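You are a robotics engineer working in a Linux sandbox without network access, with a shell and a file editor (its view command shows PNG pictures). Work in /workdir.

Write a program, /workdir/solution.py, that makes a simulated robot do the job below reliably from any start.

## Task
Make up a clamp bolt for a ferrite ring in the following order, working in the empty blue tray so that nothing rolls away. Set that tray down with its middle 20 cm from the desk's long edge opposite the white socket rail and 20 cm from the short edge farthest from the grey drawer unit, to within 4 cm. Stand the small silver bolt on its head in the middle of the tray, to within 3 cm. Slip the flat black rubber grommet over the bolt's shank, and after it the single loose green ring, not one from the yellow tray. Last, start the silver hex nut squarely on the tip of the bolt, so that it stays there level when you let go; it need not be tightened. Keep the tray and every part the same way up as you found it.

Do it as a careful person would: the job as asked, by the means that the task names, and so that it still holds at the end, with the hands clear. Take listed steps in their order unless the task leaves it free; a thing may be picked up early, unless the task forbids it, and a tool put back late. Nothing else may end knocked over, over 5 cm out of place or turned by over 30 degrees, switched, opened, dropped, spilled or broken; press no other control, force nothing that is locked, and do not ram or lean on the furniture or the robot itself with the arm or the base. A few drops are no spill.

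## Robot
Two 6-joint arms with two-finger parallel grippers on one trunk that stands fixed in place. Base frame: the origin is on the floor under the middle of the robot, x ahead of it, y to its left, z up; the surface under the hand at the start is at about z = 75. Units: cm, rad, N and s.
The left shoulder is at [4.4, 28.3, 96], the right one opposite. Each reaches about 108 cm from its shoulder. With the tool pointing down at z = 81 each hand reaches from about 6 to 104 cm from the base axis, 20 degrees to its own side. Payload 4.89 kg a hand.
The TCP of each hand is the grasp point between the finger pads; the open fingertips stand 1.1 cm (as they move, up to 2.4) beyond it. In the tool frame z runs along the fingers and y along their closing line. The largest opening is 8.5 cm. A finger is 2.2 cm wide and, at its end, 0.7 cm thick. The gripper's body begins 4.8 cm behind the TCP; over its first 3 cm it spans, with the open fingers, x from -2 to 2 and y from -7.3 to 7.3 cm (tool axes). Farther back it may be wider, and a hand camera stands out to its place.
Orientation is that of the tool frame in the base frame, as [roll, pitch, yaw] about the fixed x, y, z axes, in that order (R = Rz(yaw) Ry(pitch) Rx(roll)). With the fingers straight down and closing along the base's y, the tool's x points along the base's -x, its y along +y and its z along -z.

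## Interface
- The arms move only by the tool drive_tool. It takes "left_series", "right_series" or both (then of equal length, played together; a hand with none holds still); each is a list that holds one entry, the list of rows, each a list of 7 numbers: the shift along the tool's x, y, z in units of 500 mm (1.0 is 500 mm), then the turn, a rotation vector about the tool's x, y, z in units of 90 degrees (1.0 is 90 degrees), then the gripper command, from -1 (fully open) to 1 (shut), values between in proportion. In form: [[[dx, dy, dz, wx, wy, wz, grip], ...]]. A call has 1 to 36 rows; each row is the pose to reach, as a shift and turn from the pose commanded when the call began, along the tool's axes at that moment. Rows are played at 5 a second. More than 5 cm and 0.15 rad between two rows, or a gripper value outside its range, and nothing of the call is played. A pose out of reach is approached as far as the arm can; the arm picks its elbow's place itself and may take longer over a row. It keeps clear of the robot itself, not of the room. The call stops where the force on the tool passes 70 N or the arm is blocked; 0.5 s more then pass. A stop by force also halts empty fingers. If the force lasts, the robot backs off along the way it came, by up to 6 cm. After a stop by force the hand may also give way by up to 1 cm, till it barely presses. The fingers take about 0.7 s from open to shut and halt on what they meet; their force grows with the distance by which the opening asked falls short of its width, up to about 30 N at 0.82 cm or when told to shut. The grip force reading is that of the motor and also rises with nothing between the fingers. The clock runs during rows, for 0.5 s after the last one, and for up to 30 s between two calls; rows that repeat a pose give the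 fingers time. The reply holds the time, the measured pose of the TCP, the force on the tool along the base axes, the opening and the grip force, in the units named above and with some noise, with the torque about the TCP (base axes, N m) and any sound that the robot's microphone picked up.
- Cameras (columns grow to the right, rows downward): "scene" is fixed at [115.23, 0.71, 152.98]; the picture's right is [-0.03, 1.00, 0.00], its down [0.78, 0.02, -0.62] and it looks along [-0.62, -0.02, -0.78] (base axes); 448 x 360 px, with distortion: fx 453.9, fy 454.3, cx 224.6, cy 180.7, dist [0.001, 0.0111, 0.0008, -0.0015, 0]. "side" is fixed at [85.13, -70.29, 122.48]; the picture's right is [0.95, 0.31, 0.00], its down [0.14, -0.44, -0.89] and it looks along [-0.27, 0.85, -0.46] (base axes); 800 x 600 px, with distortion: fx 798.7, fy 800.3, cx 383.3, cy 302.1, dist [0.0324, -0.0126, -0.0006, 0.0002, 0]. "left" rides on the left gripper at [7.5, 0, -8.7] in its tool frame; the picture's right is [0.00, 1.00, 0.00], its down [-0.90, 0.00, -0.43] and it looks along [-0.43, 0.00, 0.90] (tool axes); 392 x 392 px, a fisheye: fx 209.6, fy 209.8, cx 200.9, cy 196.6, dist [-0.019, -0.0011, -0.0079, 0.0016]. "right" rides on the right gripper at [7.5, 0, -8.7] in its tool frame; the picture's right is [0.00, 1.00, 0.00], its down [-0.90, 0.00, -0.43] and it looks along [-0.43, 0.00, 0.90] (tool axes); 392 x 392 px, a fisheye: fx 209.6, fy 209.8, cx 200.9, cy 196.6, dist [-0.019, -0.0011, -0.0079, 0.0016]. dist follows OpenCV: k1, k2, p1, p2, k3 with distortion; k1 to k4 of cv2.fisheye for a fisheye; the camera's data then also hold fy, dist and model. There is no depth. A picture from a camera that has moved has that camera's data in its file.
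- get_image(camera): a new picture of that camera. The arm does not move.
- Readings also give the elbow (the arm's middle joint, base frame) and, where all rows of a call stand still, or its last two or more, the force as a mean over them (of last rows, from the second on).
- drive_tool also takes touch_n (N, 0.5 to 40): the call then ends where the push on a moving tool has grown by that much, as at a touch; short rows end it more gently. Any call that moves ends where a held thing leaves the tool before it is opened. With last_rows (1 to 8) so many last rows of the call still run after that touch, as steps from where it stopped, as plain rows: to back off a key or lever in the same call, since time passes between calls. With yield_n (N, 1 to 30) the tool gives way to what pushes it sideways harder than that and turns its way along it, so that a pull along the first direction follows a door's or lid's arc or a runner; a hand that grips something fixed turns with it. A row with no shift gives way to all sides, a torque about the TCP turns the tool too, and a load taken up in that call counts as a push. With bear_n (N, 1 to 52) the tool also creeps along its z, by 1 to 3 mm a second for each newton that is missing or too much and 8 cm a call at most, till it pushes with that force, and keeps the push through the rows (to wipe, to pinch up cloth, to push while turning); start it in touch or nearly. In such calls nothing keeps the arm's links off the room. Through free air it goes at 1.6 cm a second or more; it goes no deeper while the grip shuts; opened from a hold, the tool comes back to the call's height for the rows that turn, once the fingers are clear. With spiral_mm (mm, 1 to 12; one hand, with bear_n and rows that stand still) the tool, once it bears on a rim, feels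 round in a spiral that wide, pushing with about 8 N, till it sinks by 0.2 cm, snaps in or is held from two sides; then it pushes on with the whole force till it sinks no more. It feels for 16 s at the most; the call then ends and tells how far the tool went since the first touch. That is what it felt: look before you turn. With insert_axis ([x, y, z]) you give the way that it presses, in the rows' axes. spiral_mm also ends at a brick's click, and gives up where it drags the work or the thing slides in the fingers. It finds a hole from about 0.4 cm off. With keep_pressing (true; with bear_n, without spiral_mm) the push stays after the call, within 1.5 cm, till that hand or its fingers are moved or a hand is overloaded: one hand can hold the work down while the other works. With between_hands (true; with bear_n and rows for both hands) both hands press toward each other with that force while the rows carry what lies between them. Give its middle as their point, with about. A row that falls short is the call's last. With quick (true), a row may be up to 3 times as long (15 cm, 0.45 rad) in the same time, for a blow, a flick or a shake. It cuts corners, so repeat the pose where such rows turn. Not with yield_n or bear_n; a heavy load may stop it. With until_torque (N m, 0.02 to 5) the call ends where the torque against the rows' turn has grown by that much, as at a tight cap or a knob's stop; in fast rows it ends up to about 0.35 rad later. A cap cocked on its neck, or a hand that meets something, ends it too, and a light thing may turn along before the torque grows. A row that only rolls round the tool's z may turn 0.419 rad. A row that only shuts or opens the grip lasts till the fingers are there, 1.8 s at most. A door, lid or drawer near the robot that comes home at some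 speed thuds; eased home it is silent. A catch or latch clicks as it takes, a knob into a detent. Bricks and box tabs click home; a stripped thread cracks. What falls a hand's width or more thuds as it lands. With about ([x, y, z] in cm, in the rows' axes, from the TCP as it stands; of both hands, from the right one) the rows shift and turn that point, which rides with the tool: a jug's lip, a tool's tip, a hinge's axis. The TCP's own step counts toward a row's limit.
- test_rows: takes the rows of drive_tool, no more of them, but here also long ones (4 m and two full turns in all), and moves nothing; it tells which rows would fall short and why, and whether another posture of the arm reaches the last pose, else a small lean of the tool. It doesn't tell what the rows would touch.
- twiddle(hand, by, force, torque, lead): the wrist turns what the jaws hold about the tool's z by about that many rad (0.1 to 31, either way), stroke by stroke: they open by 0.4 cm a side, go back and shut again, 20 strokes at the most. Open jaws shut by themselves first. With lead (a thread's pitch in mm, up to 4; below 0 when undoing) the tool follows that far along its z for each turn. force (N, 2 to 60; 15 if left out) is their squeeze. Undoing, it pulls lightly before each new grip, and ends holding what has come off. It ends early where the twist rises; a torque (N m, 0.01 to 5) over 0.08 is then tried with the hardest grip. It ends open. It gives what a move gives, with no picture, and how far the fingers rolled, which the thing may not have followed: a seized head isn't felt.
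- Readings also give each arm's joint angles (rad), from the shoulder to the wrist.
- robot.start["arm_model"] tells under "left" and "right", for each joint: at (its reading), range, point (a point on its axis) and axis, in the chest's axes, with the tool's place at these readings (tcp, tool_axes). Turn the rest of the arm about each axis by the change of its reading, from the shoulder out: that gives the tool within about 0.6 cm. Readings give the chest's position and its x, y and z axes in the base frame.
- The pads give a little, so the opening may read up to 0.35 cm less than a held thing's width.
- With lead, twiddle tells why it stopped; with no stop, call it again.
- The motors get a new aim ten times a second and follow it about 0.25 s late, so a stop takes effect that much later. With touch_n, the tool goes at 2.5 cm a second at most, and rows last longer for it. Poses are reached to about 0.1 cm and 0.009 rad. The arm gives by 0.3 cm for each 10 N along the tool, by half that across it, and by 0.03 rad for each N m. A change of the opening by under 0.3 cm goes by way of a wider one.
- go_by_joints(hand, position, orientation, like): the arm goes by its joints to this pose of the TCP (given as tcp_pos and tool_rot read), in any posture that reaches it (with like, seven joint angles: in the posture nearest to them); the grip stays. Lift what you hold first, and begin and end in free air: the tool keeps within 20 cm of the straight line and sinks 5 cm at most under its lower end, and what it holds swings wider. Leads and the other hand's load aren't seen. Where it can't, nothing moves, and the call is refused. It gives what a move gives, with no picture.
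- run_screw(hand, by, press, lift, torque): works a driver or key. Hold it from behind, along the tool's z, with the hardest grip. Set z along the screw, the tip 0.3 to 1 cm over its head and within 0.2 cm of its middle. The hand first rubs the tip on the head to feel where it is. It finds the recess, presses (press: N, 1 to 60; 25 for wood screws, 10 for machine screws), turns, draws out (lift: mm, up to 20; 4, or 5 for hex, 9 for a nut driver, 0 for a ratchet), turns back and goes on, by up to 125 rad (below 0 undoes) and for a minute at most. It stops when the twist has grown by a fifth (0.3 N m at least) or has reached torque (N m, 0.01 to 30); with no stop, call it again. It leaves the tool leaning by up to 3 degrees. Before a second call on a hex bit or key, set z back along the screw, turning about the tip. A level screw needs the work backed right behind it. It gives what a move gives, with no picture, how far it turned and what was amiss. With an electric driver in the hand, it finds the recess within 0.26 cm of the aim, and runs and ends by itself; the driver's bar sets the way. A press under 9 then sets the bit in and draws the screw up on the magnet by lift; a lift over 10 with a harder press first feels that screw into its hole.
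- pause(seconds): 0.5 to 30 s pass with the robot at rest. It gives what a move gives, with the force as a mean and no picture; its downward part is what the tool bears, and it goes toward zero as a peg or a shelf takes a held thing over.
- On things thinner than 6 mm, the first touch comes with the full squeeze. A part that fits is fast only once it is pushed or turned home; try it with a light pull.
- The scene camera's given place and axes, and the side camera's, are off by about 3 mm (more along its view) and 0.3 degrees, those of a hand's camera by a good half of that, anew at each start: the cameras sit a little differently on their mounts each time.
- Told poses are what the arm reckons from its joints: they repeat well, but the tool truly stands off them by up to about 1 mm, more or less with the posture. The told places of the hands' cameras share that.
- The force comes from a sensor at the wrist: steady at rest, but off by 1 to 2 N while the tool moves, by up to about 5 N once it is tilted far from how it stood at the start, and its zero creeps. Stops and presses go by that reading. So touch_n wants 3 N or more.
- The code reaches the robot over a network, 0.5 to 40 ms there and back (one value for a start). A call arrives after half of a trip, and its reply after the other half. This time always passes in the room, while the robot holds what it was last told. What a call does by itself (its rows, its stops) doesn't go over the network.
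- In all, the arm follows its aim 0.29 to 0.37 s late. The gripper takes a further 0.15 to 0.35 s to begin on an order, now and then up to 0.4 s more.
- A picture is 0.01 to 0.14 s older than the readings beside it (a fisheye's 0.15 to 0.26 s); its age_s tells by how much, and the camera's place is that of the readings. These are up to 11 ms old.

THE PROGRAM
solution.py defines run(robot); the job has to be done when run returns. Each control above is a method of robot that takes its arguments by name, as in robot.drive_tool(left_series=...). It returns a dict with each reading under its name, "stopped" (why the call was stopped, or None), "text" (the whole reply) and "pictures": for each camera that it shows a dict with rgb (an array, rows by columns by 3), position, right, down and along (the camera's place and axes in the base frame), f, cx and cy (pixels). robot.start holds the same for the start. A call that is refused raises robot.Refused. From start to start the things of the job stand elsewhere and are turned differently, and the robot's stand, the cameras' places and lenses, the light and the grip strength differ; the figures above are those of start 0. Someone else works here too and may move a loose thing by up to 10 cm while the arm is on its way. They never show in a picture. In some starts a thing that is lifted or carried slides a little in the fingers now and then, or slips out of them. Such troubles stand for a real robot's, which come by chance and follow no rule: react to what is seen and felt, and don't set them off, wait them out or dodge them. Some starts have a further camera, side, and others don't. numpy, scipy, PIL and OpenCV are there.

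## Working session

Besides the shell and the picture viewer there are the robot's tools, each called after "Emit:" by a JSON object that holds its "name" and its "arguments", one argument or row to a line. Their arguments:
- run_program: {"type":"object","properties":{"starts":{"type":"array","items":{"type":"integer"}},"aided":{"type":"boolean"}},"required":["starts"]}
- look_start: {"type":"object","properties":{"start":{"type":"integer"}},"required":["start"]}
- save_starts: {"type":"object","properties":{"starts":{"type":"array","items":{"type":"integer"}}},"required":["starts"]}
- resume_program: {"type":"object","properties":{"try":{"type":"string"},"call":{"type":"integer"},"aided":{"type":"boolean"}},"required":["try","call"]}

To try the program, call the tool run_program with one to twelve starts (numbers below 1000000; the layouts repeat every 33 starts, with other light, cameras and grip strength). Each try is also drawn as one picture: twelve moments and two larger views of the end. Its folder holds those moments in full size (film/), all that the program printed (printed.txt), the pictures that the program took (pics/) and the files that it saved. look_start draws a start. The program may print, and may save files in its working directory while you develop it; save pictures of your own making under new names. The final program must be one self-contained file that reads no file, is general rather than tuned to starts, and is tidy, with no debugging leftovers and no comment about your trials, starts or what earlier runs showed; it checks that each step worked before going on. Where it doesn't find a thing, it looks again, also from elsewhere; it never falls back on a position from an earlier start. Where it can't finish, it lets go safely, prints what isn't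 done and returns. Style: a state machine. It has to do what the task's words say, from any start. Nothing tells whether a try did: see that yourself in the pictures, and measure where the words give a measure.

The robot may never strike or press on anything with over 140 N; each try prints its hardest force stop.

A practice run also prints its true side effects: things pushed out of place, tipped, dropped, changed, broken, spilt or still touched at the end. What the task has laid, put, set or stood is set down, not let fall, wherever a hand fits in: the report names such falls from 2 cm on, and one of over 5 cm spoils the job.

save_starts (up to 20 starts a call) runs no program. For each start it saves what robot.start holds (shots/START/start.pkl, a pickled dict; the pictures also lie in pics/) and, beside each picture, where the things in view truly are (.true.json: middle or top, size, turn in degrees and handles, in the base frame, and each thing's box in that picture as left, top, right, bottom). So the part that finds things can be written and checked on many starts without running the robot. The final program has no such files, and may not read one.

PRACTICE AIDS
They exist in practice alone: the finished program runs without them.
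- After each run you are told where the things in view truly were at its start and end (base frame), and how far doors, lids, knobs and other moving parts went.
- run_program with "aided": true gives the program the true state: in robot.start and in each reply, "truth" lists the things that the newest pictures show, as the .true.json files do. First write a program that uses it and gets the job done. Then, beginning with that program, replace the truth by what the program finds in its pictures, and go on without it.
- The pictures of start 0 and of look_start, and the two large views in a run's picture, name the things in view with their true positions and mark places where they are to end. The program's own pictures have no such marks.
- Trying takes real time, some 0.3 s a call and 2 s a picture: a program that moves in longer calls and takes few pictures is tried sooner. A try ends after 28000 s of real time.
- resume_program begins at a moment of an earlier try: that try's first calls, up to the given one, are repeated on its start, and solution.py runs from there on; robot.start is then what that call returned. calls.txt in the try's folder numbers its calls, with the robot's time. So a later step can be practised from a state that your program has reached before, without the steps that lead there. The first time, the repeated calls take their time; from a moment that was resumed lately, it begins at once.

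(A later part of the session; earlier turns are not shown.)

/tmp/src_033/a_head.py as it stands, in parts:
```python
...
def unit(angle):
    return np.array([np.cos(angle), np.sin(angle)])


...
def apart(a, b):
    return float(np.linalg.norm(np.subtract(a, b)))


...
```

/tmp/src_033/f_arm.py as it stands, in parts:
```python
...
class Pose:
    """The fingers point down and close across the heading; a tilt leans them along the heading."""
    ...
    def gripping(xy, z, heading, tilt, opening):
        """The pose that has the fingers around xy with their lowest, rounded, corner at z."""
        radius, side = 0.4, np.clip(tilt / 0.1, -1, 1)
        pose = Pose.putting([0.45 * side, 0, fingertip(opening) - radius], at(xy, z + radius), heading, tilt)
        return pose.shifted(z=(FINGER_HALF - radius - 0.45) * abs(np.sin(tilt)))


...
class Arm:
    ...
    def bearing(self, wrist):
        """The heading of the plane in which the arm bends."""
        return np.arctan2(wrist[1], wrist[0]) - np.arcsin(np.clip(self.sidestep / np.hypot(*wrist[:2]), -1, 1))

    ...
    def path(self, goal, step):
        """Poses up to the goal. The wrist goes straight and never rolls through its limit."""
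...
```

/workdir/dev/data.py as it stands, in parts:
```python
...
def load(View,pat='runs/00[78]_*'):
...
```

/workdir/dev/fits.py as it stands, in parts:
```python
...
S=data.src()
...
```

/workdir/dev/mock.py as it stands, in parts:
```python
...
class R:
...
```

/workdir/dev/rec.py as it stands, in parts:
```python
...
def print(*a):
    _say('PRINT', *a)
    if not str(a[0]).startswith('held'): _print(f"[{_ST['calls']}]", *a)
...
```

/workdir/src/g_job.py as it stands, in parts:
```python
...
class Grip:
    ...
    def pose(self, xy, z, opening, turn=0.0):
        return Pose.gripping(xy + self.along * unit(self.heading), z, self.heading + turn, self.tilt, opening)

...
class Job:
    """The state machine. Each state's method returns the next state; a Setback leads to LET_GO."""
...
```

```bash
cd /workdir && cat src/d_match.py; cat build.sh; ls dev
```

```text
@dataclass(frozen=True)
class Part:
    kind: str
    xy: np.ndarray
    z: float = DESK_Z  # the level that it stands on
    yaw: float = 0.0  # where a corner of its hexagon points, or the tip of a fallen bolt
    match: float = 0.0  # the share of the picture's detail that its shape explains

    @property
    def corners(self):
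        return np.vstack([prism.corners(self.yaw) for prism in SHAPES[self.kind]]) + at(self.xy, self.z)


class Patch:
    """The bit of a picture around some parts. It explains the pixels by the parts' faces,
    each of whatever colour suits best, so that only their outlines count and not the light."""

    FINE = 2

    def __init__(self, view, parts, margin=3):
        self.view = view
        corners = np.vstack([part.corners for part in parts])
        outline = view.project(corners)
        self.low = np.floor(outline.min(0)).astype(int) - margin - 2
        self.size = np.ceil(outline.max(0)).astype(int) + margin + 3 - self.low
        steps = [low + (np.arange(n * self.FINE) + 0.5) / self.FINE - 0.5 for low, n in zip(self.low, self.size)]
        rays = view.rays(np.stack(np.meshgrid(*steps), -1))
        self.slopes = np.float32(rays[..., :2] / np.minimum(rays[..., 2:], -0.05))
        self.grain = 1.2 * apart(corners.mean(0), view.eye) / view.focal[0] / self.FINE
        hull = np.zeros(self.size[::-1], np.uint8)
        cv2.fillConvexPoly(hull, cv2.convexHull(np.int32(np.round(outline - self.low))), 1)
        self.grid = np.stack(np.meshgrid(*map(np.arange, self.size)), -1) + self.low
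        self.mask = cv2.distanceTransform(1 - hull, cv2.DIST_L2, 3) <= margin - 0.5
        self.palette = view.palette(corners.mean(0))
        clear = self.mask & (cv2.remap(view.painted, np.float32(self.grid), None, cv2.INTER_NEAREST) == 0)
        if clear.sum() > self.mask.sum() / 2:
            self.mask = clear
        self.u, self.v = np.meshgrid(*(np.linspace(-1, 1, n, dtype=np.float32) for n in self.size))
        self.ground = [np.ones_like(self.u), self.u, self.v, self.u**2, self.v**2, self.u * self.v]

    def disc(self, part, radius):
        """The pixels within this radius of the middle of a part's top."""
        return np.linalg.norm(self.view.ground(self.grid, part.corners[:, 2].max()) - part.xy, axis=-1) < radius

    def pixels(self, spread=0):
        """The colours under the mask, for each shift of it by up to spread pixels."""
        size = self.size + 2 * spread
        middle = self.low - spread + (size - 1) / 2
        crop = cv2.getRectSubPix(self.view.rgb, tuple(size.tolist()), tuple(middle.tolist()), patchType=cv2.CV_32F)
        return sliding_window_view(light(crop) @ self.palette.T, self.mask.shape, (0, 1))[..., self.mask]

    def faces(self, parts, softness):
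        """How much of each pixel each face takes up, found by slicing the parts from the top down."""
        slices = []
        for i, part in enumerate(parts):
            for j, prism in enumerate(SHAPES[part.kind]):
                for z in np.linspace(prism.top, prism.foot, int((prism.top - prism.foot) / 0.18) + 2):
                    slices.append((z, (i, j), part, prism))
        covered, faces = np.zeros(self.slopes.shape[:2], np.float32), {}
        for z, key, part, prism in sorted(slices, key=lambda s: -s[0] - s[2].z):
            xy = self.slopes * np.float32(part.z + z - self.view.eye[2]) + np.float32(self.view.eye[:2] - part.xy)
            radius, depth = np.hypot(xy[..., 0], xy[..., 1]), -prism.outside(xy, part.yaw)
            if prism.hole:
                depth = np.minimum(depth, radius - prism.hole)
            new = np.maximum(np.clip(depth / self.grain + 0.5, 0, 1) - covered, 0)
            covered += new
            bore = (radius < (prism.radius + prism.hole) / 2) & (prism.hole > 0)
            shares = {"top": new} if z == prism.top else {"wall": new * ~bore, "bore": new * bore}
            if z == prism.foot:
                shares["through"] = (1 - covered) * bore
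            for name, share in shares.items():
                if prism.hole or name in ("top", "wall"):
                    faces[*key, name] = faces.get((*key, name), 0) + share
        faces["rest"] = 1 - covered
        size = tuple(self.size.tolist())
        return {k: cv2.resize(blur(f, softness * self.FINE), size, interpolation=cv2.INTER_AREA) for k, f in faces.items()}

    def basis(self, parts, softness=1.0):
        faces = self.faces(parts, softness)
        rest = faces.pop("rest")
        columns = [rest * g for g in self.ground]
        for (_, _, name), share in faces.items():
            columns += [share * g for g in self.ground[:{"top": 3, "wall": 2}.get(name, 1)]]
        return np.stack([c[self.mask] for c in columns], 1).astype(float)

    @staticmethod
    def left_over(pixels, basis):
        gram = basis.T @ basis + 1e-3 * np.eye(basis.shape[1])
        return pixels - pixels @ basis @ np.linalg.solve(gram, basis.T)

    def unexplained(self, pixels, parts=(), softness=1.0):
        plain = np.stack([g[self.mask] for g in self.ground], 1).astype(float)
        noise = 3e-5 * (self.palette**2).sum() * self.mask.sum()
        return (self.left_over(pixels, self.basis(parts, softness) if parts else plain) ** 2).sum((-1, -2)) + noise

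    def share_explained(self, pixels, parts, softness=1.0):
        return 1 - self.unexplained(pixels, parts, softness) / self.unexplained(pixels)


def search(view, parts, within):
    """Shift the parts together, by up to so many cm, and turn the first, to where they suit the picture best."""
    lead = parts[0]
    place, sides = at(lead.xy, lead.z + 0.4), SHAPES[lead.kind][0].sides
    spread = int(np.ceil(within * view.focal[0] / apart(place, view.eye)))
    yaws = lead.yaw + np.arange({0: 1, 4: 18, 6: 3}[sides]) * np.pi / 9
    trials = [[replace(lead, yaw=yaw), *parts[1:]] for yaw in yaws]
    patch = Patch(view, sum(trials, []))
    pixels = patch.pixels(spread)
    detail = patch.unexplained(pixels)
    scores = np.array([1 - patch.unexplained(pixels, trial) / detail for trial in trials])
    weights = detail**0.3 if sides == 4 else 1.0  # or else a long part is matched to one end of itself
    k, dv, du = np.unravel_index((scores * weights).argmax(), scores.shape)
    shift = view.ground(view.project(place) + [du - spread, dv - spread], place[2]) - lead.xy
    return [replace(p, xy=p.xy + shift, match=float(scores[k, dv, du])) for p in trials[k]]


def refine(view, parts):
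    """Fit place and turn to a fraction of a pixel: of the last part, and of those under it as one."""
    patch = Patch(view, parts)
    pixels = patch.pixels()[0, 0]

    def moved(q):
        steps = [q[1:4]] * (len(parts) - 1) + [q[-3:]]
        return [replace(p, xy=p.xy + d[:2], yaw=p.yaw + 2 * d[2]) for p, d in zip(parts, steps)]

    def miss(q):
        return np.append(patch.left_over(pixels, patch.basis(moved(q), 1 + 2 * q[0])), 0.02 * q)

    def slopes(q):
        here = miss(q)
        return np.stack([(miss(q + 0.004 * e) - here) / 0.004 for e in np.eye(len(q))], 1)

    limit = np.array([0.3] + [0.4] * 3 * len(parts[:2]))
    q = least_squares(miss, 0 * limit, slopes, (-limit, limit), x_scale=0.05, xtol=3e-3, ftol=1e-3, max_nfev=12).x
    match = float(patch.share_explained(pixels, moved(q), 1 + 2 * q[0]))
    return [replace(p, match=match) for p in moved(q)]


def colours(view, part):
    """The colour of a part's top faces and that of its surroundings."""
    patch = Patch(view, [part], 4)
    patch.palette = np.eye(3)
    faces, pixels = patch.faces([part], 1.0), patch.pixels()[0, 0] ** (1 / 1.4)
    top = sum(share for key, share in faces.items() if key[-1] == "top")
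    return [pixels @ w / (w.sum() + 1e-9) + 0.02 for w in (top[patch.mask] ** 4, faces["rest"][patch.mask] ** 4)]


def colour_suits(view, part):
    top, rest = colours(view, part)
    red, green, blue = top
    brassy, greenish = (green - blue) / (green + blue), green > 1.08 * max(red, blue)
    if part.kind == "ring":
        in_yellow_tray = rest[1] > max(0.8 * rest[0], 1.7 * rest[2])
        return greenish and not in_yellow_tray
    if part.kind == "grommet" and part.z > DESK_Z:
        return top.max() < min(0.7 * rest.max(), 2.0 * top.min()) and not greenish
    if part.kind == "grommet":
        return top.mean() < min(0.62 * rest.mean(), 0.5) and top.max() < 1.6 * top.min() and not greenish
    if part.kind == "spacer":
        return brassy > 0.025 and green < 1.02 * red < 1.5 * green or top.min() > 0.97  # glare makes brass white
    if part.kind == "fallen bolt":  # it mirrors what is around it
        return not greenish
    return brassy < 0.07 and top.max() < 1.33 * top.min() and top.mean() > 0.55 * rest.mean()


def identify(view, xy, z, kinds):
    """The kind of part that a spot is likeliest to be. Only what has plain ground around it counts."""
    fits = []
    for kind in kinds:
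        part, = search(view, [Part(kind, np.array(xy, float), z)], 1.0)
        if part.match > 0.3 and colour_suits(view, part):
            part, = refine(view, [part])
            wide = Patch(view, [part], 10 if z == DESK_Z else 6)
            fits.append(replace(part, match=float(wide.share_explained(wide.pixels()[0, 0], [part]))))
    best = max(fits, key=lambda p: p.match, default=None)
    return best if best and best.match > LEAST_MATCH[best.kind] else None


def gain(patch, parts, fewer):
    """How much of what the fewer parts leave unexplained is explained by these."""
    pixels = patch.pixels()[0, 0]
    return float(1 - patch.unexplained(pixels, parts) / patch.unexplained(pixels, fewer))


def polish(part, score, steps):
    """Shift and turn a part by ever smaller steps to where it scores best."""
    for step in steps:
        part = max((replace(part, xy=part.xy + step * np.array(d)) for d in product((0, -1, 1), repeat=2)), key=score)
        if part.kind == "nut":
            part = max((replace(part, yaw=part.yaw + 2.6 * step * k) for k in (0, -1, 1, 2)), key=score)
    return part


def find_ring(view, ring, nut):
    """The ring near this place, or None. It is sought by its hue, and fitted by its outer edges."""
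    hues = view.hues()
    ring, = search(hues, [ring], 1.2)
    red, green, blue = colours(hues, ring)[0]
    if ring.match < 0.5 or green < 1.03 * max(red, blue):
        return None
    patch = Patch(view, [ring], 6)
    for steps in ((0.2, 0.1), (0.1, 0.05, 0.025)):
        patch.mask = patch.disc(ring, 1.6) & ~patch.disc(ring, 0.85) & ~patch.disc(replace(nut, xy=ring.xy), 0.75)
        ring = polish(ring, lambda part: patch.share_explained(patch.pixels()[0, 0], [part]), steps)
    return ring


def find_tip(view, bolt, ring):
    """The bolt, by the end of it that shines in the ring's dark bore."""
    patch = Patch(view, [ring])
    patch.mask = patch.disc(ring, 0.66)
    pixels = patch.pixels()[0, 0]

    def score(part):
        faces = patch.faces([part, ring], 1.0)
        tip, shank, rim = faces[0, 1, "top"], faces[0, 1, "wall"], faces[1, 0, "top"]
        columns = [patch.ground[0], tip, rim, *(shank * g for g in patch.ground[:4])]
        return -(patch.left_over(pixels, np.stack([c[patch.mask] for c in columns], 1).astype(float)) ** 2).sum()

    bolt = max((replace(bolt, xy=ring.xy + 0.1 * np.array(d)) for d in product(range(-3, 4), repeat=2)), key=score)
    return polish(bolt, score, (0.05, 0.025, 0.012))


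def find_nut(view, stack, nut):
    """The nut wherever on top of the stack it suits best, with its gain as the match."""
    ring = stack[-1]
    nuts = [replace(nut, xy=ring.xy + 0.2 * np.array(d)) for d in product(range(-5, 6), repeat=2) if np.hypot(*d) < 5.2]
    patch = Patch(view, [*nuts, ring])

    def score(part):
        return patch.share_explained(patch.pixels()[0, 0], [*stack, part])

    patch.mask = patch.disc(ring, 1.0)
    nut = max(nuts, key=score)
    patch.mask |= patch.disc(nut, 0.72)
    nut = polish(nut, score, (0.1, 0.05, 0.025, 0.012))
    return replace(nut, match=gain(patch, [*stack, nut], stack))


def upper_stack(view, xy):
    """The stack around a ring that a picture shows near a place. The nut's gain tells whether that is there."""
    bolt, grommet, ring, nut = (Part(kind, xy, TRAY_FLOOR + seat) for kind, seat in SEATS.items())
    ring = find_ring(view, ring, nut)
    if not ring:
        return []
    bolt = find_tip(view, bolt, ring)
    stack = [bolt, replace(grommet, xy=bolt.xy), ring]
    return [*stack, find_nut(view, stack, nut)]


def lower_stack(view, xy):
    """The bolt that a picture shows near a place, and the grommet, whose gain tells whether that is there."""
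    parts = [Part(kind, xy, TRAY_FLOOR + SEATS[kind]) for kind in ("bolt", "grommet")]
    one, two = (refine(view, search(view, parts[:count], 1.2)) for count in (1, 2))
    grommet = replace(two[1], match=gain(Patch(view, one + two, 2), two, one))
    bolt = two[0] if grommet.match > LEAST_GAIN else one[0]
    return [bolt, grommet] if bolt.match > 0.6 else []


def read_stack(views, xy, within):
    """The parts that two opposite views show stacked near a place, and how far apart the views put them."""
    for read, verdict in ((upper_stack, np.mean), (lower_stack, min)):
        first, second = (read(view, xy) for view in views)
        if first and second and apart(first[-2].xy, second[-2].xy) < within:
            stack = [replace(a, xy=(a.xy + b.xy) / 2, match=min(a.match, b.match)) for a, b in zip(first, second)]
            whole = verdict([first[-1].match, second[-1].match]) > LEAST_GAIN
            return stack if whole else stack[:-1], second[-2].xy - first[-2].xy
    return [], None


#!/bin/sh
cd /workdir
if [ "$1" = final ]; then cat src/*.py > solution.py; else cat src/*.py dev/rec.py $2 > solution.py; fi
python -m py_compile solution.py && wc -l solution.py
arm0.py
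base.py
cornertest.py
data.py
drops.py
e1.py
e2.py
e3.py
e4.py
ends.py
fallen.py
fallen2.py
fit0.py
fits.py
goalobs.py
ident.pkl
ident.py
ident2.pkl
ident2.py
ident2_0.pkl
ident2_1.pkl
ident3.py
lead.pkl
leaddata.py
leadrank.py
leadtest.py
meas.pkl
measdata.py
mock.py
quick.py
rec.py
showlog.py
stack.pkl
stackdata.py
stacktest.py
stacktest2.py
stacktest3.py
sub.py
tall.py
tip.py
tip2.py
tray.pkl
traydata.py
traytest.py
x1.py
x10.py
x11.py
x12.py
x13.py
x2.py
x20.py
x3.py
x30.py
x31.py
x4.py
x40.py
x41.py
x5.py
```

```bash
cd /workdir && ls runs | tail -30; cat dev/rec.py; cat dev/mock.py; cat dev/x41.py; head -60 runs/037_start413/trace.txt
```

```text
033_start226
033_start227
033_start228
033_start229
033_start230
034_start301
034_start309
034_start314
034_start322
034_start335
034_start340
034_start351
034_start357
034_start366
034_start372
034_start383
034_start390
035_start383
036_start225
036_start383
036_start5
036_start9
037_start314
037_start390
037_start413
037_start439
037_start443
037_start450
037_start466
037_start472


# ---------------- dev recorder ----------------
import pickle as _pk, sys as _sys, time as _time, traceback as _tb
_LOG = []; _T = {}; _ST = {"t": 0.0, "calls": 0}
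_NM = {'M6 bolt': 'bolt', 'rubber grommet': 'grommet', 'green ferrite ring': 'ring', 'M6 nut': 'nut', 'brass spacer': 'spacer', 'blue board tray': 'tray'}
def _upd(rep):
    for t in rep.get('truth') or []:
        if t['name'] in _NM and 'centre' in t: _T[_NM[t['name']]] = t
def _tr():
    return ' '.join(f"{k[0]}({t['centre'][0]},{t['centre'][1]},{t['centre'][2]}{'' if not t.get('tilt') else ',T%d' % t['tilt']})" for k, t in sorted(_T.items()) if k != 'spacer')
class _Robot:
    def __init__(s, r): s.r = r; s.start = r.start; s.Refused = r.Refused; _upd(r.start)
    def get_image(s, **k):
        _ST['calls'] += 1; rep = s.r.get_image(**k); _upd(rep); _ST['pic'] = rep['pictures'][k['camera']]; return rep
    def drive_tool(s, **k):
        _ST['calls'] += 1; rep = s.r.drive_tool(**k); _upd(rep); _ST['t'] = rep['time']; _ST['rep'] = rep
        j = _ST.get('job')
        if j and j.hold and j.hold.kind in _T and any(_NM.get(t['name']) == j.hold.kind for t in rep.get('truth') or []):
            n = j.arm.name; R = Rotation.from_euler('xyz', rep[n + '_tool_rot']).as_matrix(); t = _T[j.hold.kind]
            o = (np.array(t['centre']) - rep[n + '_tcp_pos']) @ R
            if _ST.get('hold') is not j.hold: _ST['hold'] = j.hold; _ST['o'] = o
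            if np.linalg.norm(o - _ST['o']) > (0.24 if j.hold.kind != 'tray' else .6): _say('SLIDE', j.hold.kind, (o - _ST['o']).round(2), 'tilt', t['tilt'], 'w', rep[n + '_width']); _print('SLIDE', _OUT[-1]); _ST['o'] = o
        if rep['stopped'] and 'changed by as much' not in rep['stopped']: _say('STOP', rep['stopped'], rep['text'][-300:].replace('\n', ' '))
        return rep
    def __getattr__(s, n): return getattr(s.r, n)
def _say(*a): _OUT.append(f"[{_ST['calls']} {_ST['t']:.0f}s] " + ' '.join(str(x) for x in a))
_OUT = []
_look = Arm.look
def _look2(self):
    v = _look(self); f = _sys._getframe(1); names = []
    while f and len(names) < 3:
        if not f.f_code.co_name.startswith(('_', '<', 'run')): names.append(f.f_code.co_name)
        f = f.f_back
    _LOG.append(dict(tag='/'.join(names[::-1]), cam=self.name, pic=_ST['pic'], T=dict(_T), call=_ST['calls'], fits=[], arm=dict(pos=self.tcp, axes=self.axes, width=self.opening, bias=self.bias.copy())))
    return v
Arm.look = _look2
_refine = refine
def refine(view, parts, *a, **k):
    out = _refine(view, parts, *a, **k)
    _LOG[-1]['fits'].append([dict(vars(p)) for p in out])
    _say(f"  #{len(_LOG)-1} {_LOG[-1]['tag']}", ' '.join(f"{p.kind}({p.xy[0]:.2f},{p.xy[1]:.2f})" for p in out), f"m{out[0].match:.2f}")
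    return out
def _wrap(cls, name, fmt):
    f = getattr(cls, name)
    def g(self, *a, **k):
        r = f(self, *a, **k); _say(name, fmt(self, a, r)); return r
    g.__code__ = g.__code__.replace(co_name='_' + name); setattr(cls, name, g)
_wrap(Arm, 'lower', lambda s, a, r: f"{s.name} {None if r is None else round(r, 2)} at {s.tcp.round(2)} F{_ST['rep'][s.name + '_contact_force']} h{s.pose.heading:.2f} t{s.pose.tilt:.2f}")
_mv = Arm.move
def _move(self, goal, *a):
    was = self.pose
    try: return _mv(self, goal, *a)
    except Setback as x:
        if 'get there' in str(x): _say('MOVEFAIL', self.name, was, goal, self.strain(goal), self.tcp, _ST['rep']['text'][:900].replace('\n', ' '))
        raise
Arm.move = _move
_wrap(Arm, 'close', lambda s, a, r: f"{r} w{s.opening} gf{_ST['rep'][s.name + '_gripper_force']}")
for _n in ('find_desk', 'survey', 'set_tray', 'stand_bolt', 'mount', 'take_off_nut', 'inspect', 'let_go'):
    _wrap(Job, _n, lambda s, a, r: f"{a} -> {r.name} {_tr()}")
_rs = read_stack
def read_stack(views, xy, w):
    r = _rs(views, xy, w); j = _ST['job']
    _LOG[-1]['fits'].append([dict(vars(p)) for p in r[0]]); _LOG[-1]['pair'] = True
    _say('read_stack', ' '.join(f'{p.kind[0]}{(p.xy - j.axis).round(2)}m{p.match:.2f}' for p in r[0]), 'par', None if r[1] is None else r[1].round(2), 'axis', j.axis.round(2), 'bias', j.fitter.bias.round(2))
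    return r
_wrap(Job, 'pick', lambda s, a, r: f"{a[0].kind} {a[1].arm.name} h{a[1].heading:.2f} t{a[1].tilt:.2f} al{a[1].along} turns{len(a[1].turns)} -> {r.round(2)} {_tr()}")
_wrap(Job, 'scan', lambda s, a, r: f"{a}")
_wrap(Job, 'locate', lambda s, a, r: f"{a} {r[0].kind} {r[0].xy.round(2)} m{r[0].match:.2f}")
_fn = find_nut
def find_nut(*a):
    r = _fn(*a); _say('  nut gain', round(r.match, 2), (r.xy - _ST['job'].axis).round(2)); return r
_ji = Job.__init__
def _jinit(self, r): _ji(self, r); _ST['job'] = self
Job.__init__ = _jinit
_print = print
def print(*a):
    _say('PRINT', *a)
    if not str(a[0]).startswith('held'): _print(f"[{_ST['calls']}]", *a)
_run = run
def run(robot):
    t = _time.process_time()
    try: _run(_Robot(robot))
    except Exception: _print(_tb.format_exc()[-1500:])
    finally:
        _pk.dump(_LOG, open('log.pkl', 'wb')); open('trace.txt', 'w').write('\n'.join(_OUT) + '\n')
        _print(_tr(), 'calls', _ST['calls'], 'pics', len(_LOG), 'cpu', round(_time.process_time() - t))
import sys; sys.path.insert(0,'/workdir/dev')
from fits import *
class R:
    def __init__(s,n): s.start=pickle.load(open(f'/workdir/shots/{n%33}/start.pkl','rb'))
def job(run,i,stack=0):
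    L=pickle.load(open(f'/workdir/runs/{run}/log.pkl','rb')); e=L[i]; j=S.Job(R(int(run.split('start')[1].split('_')[0])))
    k=max(k for k in range(i) if 'locate_tray' in L[k]['tag']); j.tray=S.find_tray(view(L[k]))
    j.corner=S.Frame(np.array([0.,-7.]),-np.pi/4); j.arm=j.fitter=j.arms[0]
    j.axis=np.array(e['T']['bolt']['centre'][:2]); j.stack=[S.Part(k,j.axis,75.2+s) for k,s in S.SEATS.items()][:stack]
    return j,e,L
def run(robot):
    rb=_Robot(robot); job=Job(rb); rng=np.random.default_rng(1); arm=job.arms[0]; job.use(arm)
    def tr(k): return np.array(_T[k]['centre'][:2])
    def see(xy): arm.travel(Pose(at(xy,DESK_Z+14),0.0)); arm.look()
    for xy in ((60,-20),(75,-20),(75,5)): see(xy)
    others=lambda k:[(tr(n),12 if n=='tray' else 4.5) for n in _T if n!=k]
    tally=Counter(); ev=[]; dead=set(); lost=0
    d=[t for t in robot.start['truth'] if t['name']=='desk top']; c=np.array(d[0]['top'][:2]) if d else np.array([120.2,21.2])
    corner=Frame(c-turned(DESK_SIZE/2,-np.pi/4),-np.pi/4)
    for n in range(48):
        ks=[k for k in ('nut','grommet') if k not in dead and arm.strain(Pose(at(tr(k),77.4),0.))<9]
        if not ks or (n==16 and not ev): break
        k=ks[n//4%len(ks)]; squeeze,h=((.6,2.7),(.25,2.7),(.6,1.25),(.6,2.7))[n%4]
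        xy=tr(k); w=GRIPS[k][0]
        for _ in range(3000):
            g=corner.place(rng.uniform((7,7),(46,40))); line=np.linspace(xy,g,30)
            if 18<apart(g,xy)<30 and arm.strain(Pose(at(g,77.4),0.))<9 and all(np.linalg.norm(line[4:]-p,axis=1).min()>r for p,r in others(k)): break
        else: dead.add(k); continue
        hd=wrap(np.radians(_T[k]['yaw'])+np.pi/6,np.pi/3) if k=='nut' else 0.
        try:
            pose=Pose.gripping(xy,DESK_Z+.12,hd,0.,w)
            if apart(arm.pose.pos[:2],xy)>1: arm.travel(pose.shifted(z=2),w+1.2)
            arm.asked=w+1.2; arm.move(pose)
            steps=np.arange(w-squeeze,arm.asked-.3,.33)[::-1]; o=np.append(np.repeat(steps,4),[steps[-1]]*4)
            arm.drive([arm.pose.pos]*len(o),openings=o)
            if abs(arm.opening-w)>.15: _print('miss',k,arm.opening); arm.release(); arm.move(arm.pose.shifted(z=5)); arm.look(); continue
            arm.load=arm.opening; tally[k,squeeze,h]+=1
            arm.move(arm.pose.shifted(z=h),.8); arm.move(Pose(at(g,arm.pose.pos[2]),hd),1.2)
            arm.move(Pose(at(g,pose.pos[2]+.05),hd),.5); arm.release(); arm.move(arm.pose.shifted(z=2.5)); arm.look()
        except Setback as x:
            tcp=arm.tcp[:2].copy(); arm.load=None; arm.asked=3; arm.move(arm.pose.shifted(z=6)); arm.look()
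            u=(g-xy)/apart(g,xy); e=tr(k)-tcp
            ev.append(f"{n}:{k[0]} s{squeeze} h{h} at{apart(tcp,xy):.0f}/{apart(g,xy):.0f} ({e@u:.1f},{u[0]*e[1]-u[1]*e[0]:.1f}) T{_T[k]['tilt']}"+('' if 'slipped' in str(x) else str(x)[:30]))
            if 20<_T[k]['tilt']<160: dead.add(k)
    _print(sum(tally.values()),'carries;',' | '.join(ev))
[3 5s] find_desk () -> SURVEY b(105.6,-9.3,76.0) g(84.3,14.9,75.2) n(75.4,-35.1,75.2) r(89.6,1.2,75.5) t(105.8,30.4,76.1)
[25 52s] scan ()
[25 52s] survey () -> SET_TRAY b(105.6,-9.3,76.0) g(84.3,14.9,75.2) n(75.4,-35.1,75.2) r(89.6,1.2,75.5) t(105.8,30.4,76.1)
[34 83s] lower left None at [101.96  34.1   78.37] F[0.2, 0.4, -0.7] h0.73 t0.50
[35 90s] close True w0.2 gf25.1
[39 112s] lower left -0.02 at [73.02 -2.6  78.3 ] F[0.7, 0.3, 0.0] h-0.50 t0.50
[41 116s] set_tray () -> INSPECT b(105.6,-9.3,76.0) g(84.3,14.9,75.2) n(75.4,-35.1,75.2) r(89.6,1.2,75.5) t(70.7,-7.6,76.1)
[44 120s] inspect () -> STAND_BOLT b(105.6,-9.3,76.0) g(84.3,14.9,75.2) n(75.4,-35.1,75.2) r(89.6,1.2,75.5) t(70.7,-7.6,76.1)
[47 129s]   #15 locate/look_closely/look_at nut(75.38,-35.07) m0.93
[47 129s]   #15 locate/look_closely/look_at bolt(75.35,-35.05) m0.80
[49 135s]   #16 locate/look_closely/look_at bolt(105.91,-9.00) m0.89
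[49 135s]   #16 locate/look_closely/look_at spacer(106.66,-8.15) m0.75
[49 135s] locate ('bolt', 'fallen bolt') bolt [105.91  -9.  ] m0.88
[49 135s] PRINT STAND_BOLT: no hand can get at it
[51 140s] let_go () -> INSPECT b(105.6,-9.3,76.0) g(84.3,14.9,75.2) n(75.4,-35.1,75.2) r(89.6,1.2,75.5) t(70.7,-7.6,76.1)
[53 143s] inspect () -> STAND_BOLT b(105.6,-9.3,76.0) g(84.3,14.9,75.2) n(75.4,-35.1,75.2) r(89.6,1.2,75.5) t(70.7,-7.6,76.1)
[55 147s]   #18 locate/look_closely/look_at nut(105.92,-9.04) m0.72
[55 147s]   #18 locate/look_closely/look_at bolt(105.83,-9.10) m0.94
[55 147s] locate ('bolt', 'fallen bolt') bolt [105.83  -9.1 ] m0.94
[55 147s] PRINT STAND_BOLT: no hand can get at it
[57 152s] let_go () -> INSPECT b(105.6,-9.3,76.0) g(84.3,14.9,75.2) n(75.4,-35.1,75.2) r(89.6,1.2,75.5) t(70.7,-7.6,76.1)
[59 155s] inspect () -> STAND_BOLT b(105.6,-9.3,76.0) g(84.3,14.9,75.2) n(75.4,-35.1,75.2) r(89.6,1.2,75.5) t(70.7,-7.6,76.1)
[62 167s]   #20 locate/look_closely/look_at nut(107.41,-9.38) m0.73
[62 167s]   #20 locate/look_closely/look_at bolt(106.04,-9.23) m0.91
[62 167s] locate ('bolt', 'fallen bolt') bolt [106.04  -9.23] m0.82
[62 167s] PRINT STAND_BOLT: no hand can get at it
[64 172s] let_go () -> INSPECT b(105.6,-9.3,76.0) g(84.3,14.9,75.2) n(75.4,-35.1,75.2) r(89.6,1.2,75.5) t(70.7,-7.6,76.1)
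[66 174s] inspect () -> STAND_BOLT b(105.6,-9.3,76.0) g(84.3,14.9,75.2) n(75.4,-35.1,75.2) r(89.6,1.2,75.5) t(70.7,-7.6,76.1)
[68 178s]   #22 locate/look_closely/look_at nut(105.84,-9.15) m0.68
[68 178s]   #22 locate/look_closely/look_at bolt(105.87,-9.16) m0.92
[68 178s] locate ('bolt', 'fallen bolt') bolt [105.87  -9.16] m0.91
[68 178s] PRINT STAND_BOLT: no hand can get at it
[70 183s] let_go () -> INSPECT b(105.6,-9.3,76.0) g(84.3,14.9,75.2) n(75.4,-35.1,75.2) r(89.6,1.2,75.5) t(70.7,-7.6,76.1)
[72 186s] inspect () -> STAND_BOLT b(105.6,-9.3,76.0) g(84.3,14.9,75.2) n(75.4,-35.1,75.2) r(89.6,1.2,75.5) t(70.7,-7.6,76.1)
[75 198s]   #24 locate/look_closely/look_at nut(105.90,-8.97) m0.71
[75 198s]   #24 locate/look_closely/look_at bolt(105.83,-8.89) m0.85
[75 198s]   #24 locate/look_closely/look_at spacer(105.54,-9.42) m0.72
[75 198s] locate ('bolt', 'fallen bolt') bolt [105.83  -8.89] m0.88
[75 198s] PRINT STAND_BOLT: no hand can get at it
[77 203s] let_go () -> INSPECT b(105.6,-9.3,76.0) g(84.3,14.9,75.2) n(75.4,-35.1,75.2) r(89.6,1.2,75.5) t(70.7,-7.6,76.1)
[79 206s] inspect () -> STAND_BOLT b(105.6,-9.3,76.0) g(84.3,14.9,75.2) n(75.4,-35.1,75.2) r(89.6,1.2,75.5) t(70.7,-7.6,76.1)
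[81 210s]   #26 locate/look_closely/look_at nut(105.85,-9.16) m0.60
[81 210s]   #26 locate/look_closely/look_at bolt(106.11,-8.92) m0.88
[81 210s]   #26 locate/look_closely/look_at spacer(106.87,-8.32) m0.69
[81 210s] locate ('bolt', 'fallen bolt') bolt [106.11  -8.92] m0.89
[81 210s] PRINT STAND_BOLT: no hand can get at it
[83 215s] let_go () -> INSPECT b(105.6,-9.3,76.0) g(84.3,14.9,75.2) n(75.4,-35.1,75.2) r(89.6,1.2,75.5) t(70.7,-7.6,76.1)
[85 218s] inspect () -> STAND_BOLT b(105.6,-9.3,76.0) g(84.3,14.9,75.2) n(75.4,-35.1,75.2) r(89.6,1.2,75.5) t(70.7,-7.6,76.1)
[88 229s]   #28 locate/look_closely/look_at bolt(106.12,-9.38) m0.85
[88 229s] locate ('bolt', 'fallen bolt') bolt [106.12  -9.38] m0.81
[88 229s] PRINT STAND_BOLT: no hand can get at it
[90 234s] let_go () -> INSPECT b(105.6,-9.3,76.0) g(84.3,14.9,75.2) n(75.4,-35.1,75.2) r(89.6,1.2,75.5) t(70.7,-7.6,76.1)
[92 237s] inspect () -> STAND_BOLT b(105.6,-9.3,76.0) g(84.3,14.9,75.2) n(75.4,-35.1,75.2) r(89.6,1.2,75.5) t(70.7,-7.6,76.1)
[94 240s]   #30 locate/look_closely/look_at nut(107.90,-9.51) m0.83
[94 240s]   #30 locate/look_closely/look_at bolt(106.23,-9.23) m0.91
[94 240s]   #30 locate/look_closely/look_at spacer(107.52,-9.46) m0.77
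[94 240s] locate ('bolt', 'fallen bolt') bolt [106.23  -9.23] m0.84
[94 240s] PRINT STAND_BOLT: no hand can get at it
[96 246s] let_go () -> INSPECT b(105.6,-9.3,76.0) g(84.3,14.9,75.2) n(75.4,-35.1,75.2) r(89.6,1.2,75.5) t(70.7,-7.6,76.1)
[98 248s] inspect () -> STAND_BOLT b(105.6,-9.3,76.0) g(84.3,14.9,75.2) n(75.4,-35.1,75.2) r(89.6,1.2,75.5) t(70.7,-7.6,76.1)
```

```bash
cd /workdir && cat > /tmp/reach.py <<'EOF'
import sys; sys.path.insert(0,'/workdir/dev')
from mock import *
import json,glob
j=S.Job(R(17))
def sr(arm,pose):
    wrist, axes = arm.wrist(pose), pose.axes
    c, s = S.unit(arm.bearing(wrist))
    x, y, z = axes[:, 2]
    link = np.array([-z * c, -z * s, x * c + y * s]); link /= np.linalg.norm(link)
    return S.apart(wrist, arm.link * link + arm.sidestep * np.array([-s, c, 0])) / arm.length, abs(np.arctan2(axes[:, 1] @ link, -axes[:, 0] @ link))
a=j.arms[0]; print(a.base,a.length,a.sidestep,a.link,a.hand)
print(R(17).start['arm_model']['right']['range'])
for tilt in (0,.3,.4,.5,-.5,-.7,-.9):
    out=[]
    for h in S.HEADINGS:
        p=S.Pose.gripping(np.array([105.9,-9.1]),75.6,h,tilt,1.)
        s,r=sr(a,p)
        if s<1.01: out.append(f"{h:.2f}:{s:.3f}/{r:.2f}")
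    print(tilt,out)
# distances of all parts in all layouts
for n in range(33):
    T={}
    for f in glob.glob(f'/workdir/shots/{n}/pics/*.true.json'):
        d=json.load(open(f))
        for t in (d if isinstance(d,list) else d.get('things',d.get('truth',[]))):
            if t['name'] in ('M6 bolt','rubber grommet','green ferrite ring','M6 nut','blue board tray'): T[t['name']]=t['centre']
    jj=S.Job(R(n))
    print(n,' '.join(f"{k.split()[-1]}:{min(S.apart(c[:2],a.base[:2]) for a in jj.arms):.0f}" for k,c in sorted(T.items())))
EOF
python /tmp/reach.py
```

```text
[  6.   -41.99  96.01] 81.70551570772302 13.399963999999999 9.998029000000004 24.199387
[[-2.96706, 2.96706], [-1.65806, 1.95477], [0.0, 0.0], [0.03491, 2.86234], [-1.15192, 4.76475], [-2.96706, 2.96706], [-3.05433, 3.05433]]
0 []
0.3 []
0.4 []
0.5 []
-0.5 []
-0.7 ['2.97:1.006/2.80', '3.14:0.992/2.97', '3.32:0.984/3.13', '3.49:0.981/3.00', '3.67:0.983/2.83', '3.84:0.991/2.66', '4.01:1.004/2.48']
-0.9 ['2.97:0.990/2.85', '3.14:0.974/2.99', '3.32:0.963/3.13', '3.49:0.959/3.02', '3.67:0.962/2.88', '3.84:0.971/2.72', '4.01:0.986/2.55', '4.19:1.006/2.34']Traceback (most recent call last):
  File "/tmp/reach.py", line 26, in <module>
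    if t['name'] in ('M6 bolt','rubber grommet','green ferrite ring','M6 nut','blue board tray'): T[t['name']]=t['centre']
                                                                                                               ~^^^^^^^^^^
KeyError: 'centre'
```

```bash
cd /workdir && sed -i "s/if t\['name'\] in (/if 'centre' in t and t['name'] in (/" /tmp/reach.py && python /tmp/reach.py | tail -33; grep -h "pick" runs/037_start314/trace.txt | head -3
```

```text
0 bolt:88 nut:82 tray:75 ring:87 grommet:73
1 bolt:75 nut:51 tray:68 ring:84 grommet:87
2 bolt:60 nut:80 tray:84 ring:58 grommet:86
3 bolt:78 nut:76 tray:70 ring:79 grommet:79
4 bolt:94 nut:80 tray:105 ring:87 grommet:98
5 bolt:74 nut:64 tray:64 ring:93 grommet:88
6 bolt:88 nut:93 tray:78 ring:85 grommet:92
7 bolt:96 nut:69 tray:70 ring:81 grommet:96
8 bolt:96 nut:89 tray:71 ring:64 grommet:96
9 bolt:71 nut:58 tray:71 ring:89 grommet:92
10 bolt:97 nut:55 tray:81 ring:76 grommet:94
11 bolt:93 nut:82 tray:78 ring:77 grommet:88
12 bolt:82 nut:73 tray:68 ring:77 grommet:89
13 bolt:89 nut:84 tray:71 ring:85 grommet:96
14 bolt:90 nut:76 tray:99 ring:84 grommet:87
15 bolt:76 nut:77 tray:76 ring:61 grommet:91
16 bolt:85 nut:77 tray:71 ring:90 grommet:94
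17 bolt:105 nut:70 tray:101 ring:93 grommet:83
18 bolt:86 nut:91 tray:86 ring:63 grommet:75
19 bolt:73 nut:87 tray:82 ring:64 grommet:84
20 bolt:65 nut:84 tray:81 ring:80 grommet:93
21 bolt:87 nut:73 tray:97 ring:87 grommet:97
22 bolt:80 nut:76 tray:81 ring:80 grommet:87
23 bolt:73 nut:46 tray:76 ring:78 grommet:90
24 bolt:95 nut:78 tray:89 ring:67 grommet:84
25 bolt:71 nut:55 tray:96 ring:91 grommet:75
26 bolt:80 nut:79 tray:65 ring:84 grommet:93
27 bolt:84 nut:57 tray:77 ring:85 grommet:71
28 bolt:91 nut:75 tray:78 ring:65 grommet:84
29 bolt:84 nut:58 tray:69 ring:77 grommet:90
30 bolt:81 nut:71 tray:84 ring:96 grommet:84
31 bolt:75 nut:91 tray:81 ring:83 grommet:78
32 bolt:90 nut:68 tray:82 ring:75 grommet:83
[52 139s]   #17 stand_bolt/pick/measure bolt(105.62,-9.28) m0.95
[58 159s] pick bolt right h3.84 t-0.90 al0.0 turns1 -> [105.64  -9.3 ] b(105.6,-9.2,76.0) g(84.3,14.9,75.2) n(75.4,-35.1,75.2) r(89.6,1.2,75.5) t(71.0,-7.8,76.1)
[83 238s]   #22 mount/pick/measure grommet(84.21,14.57) m0.92
```

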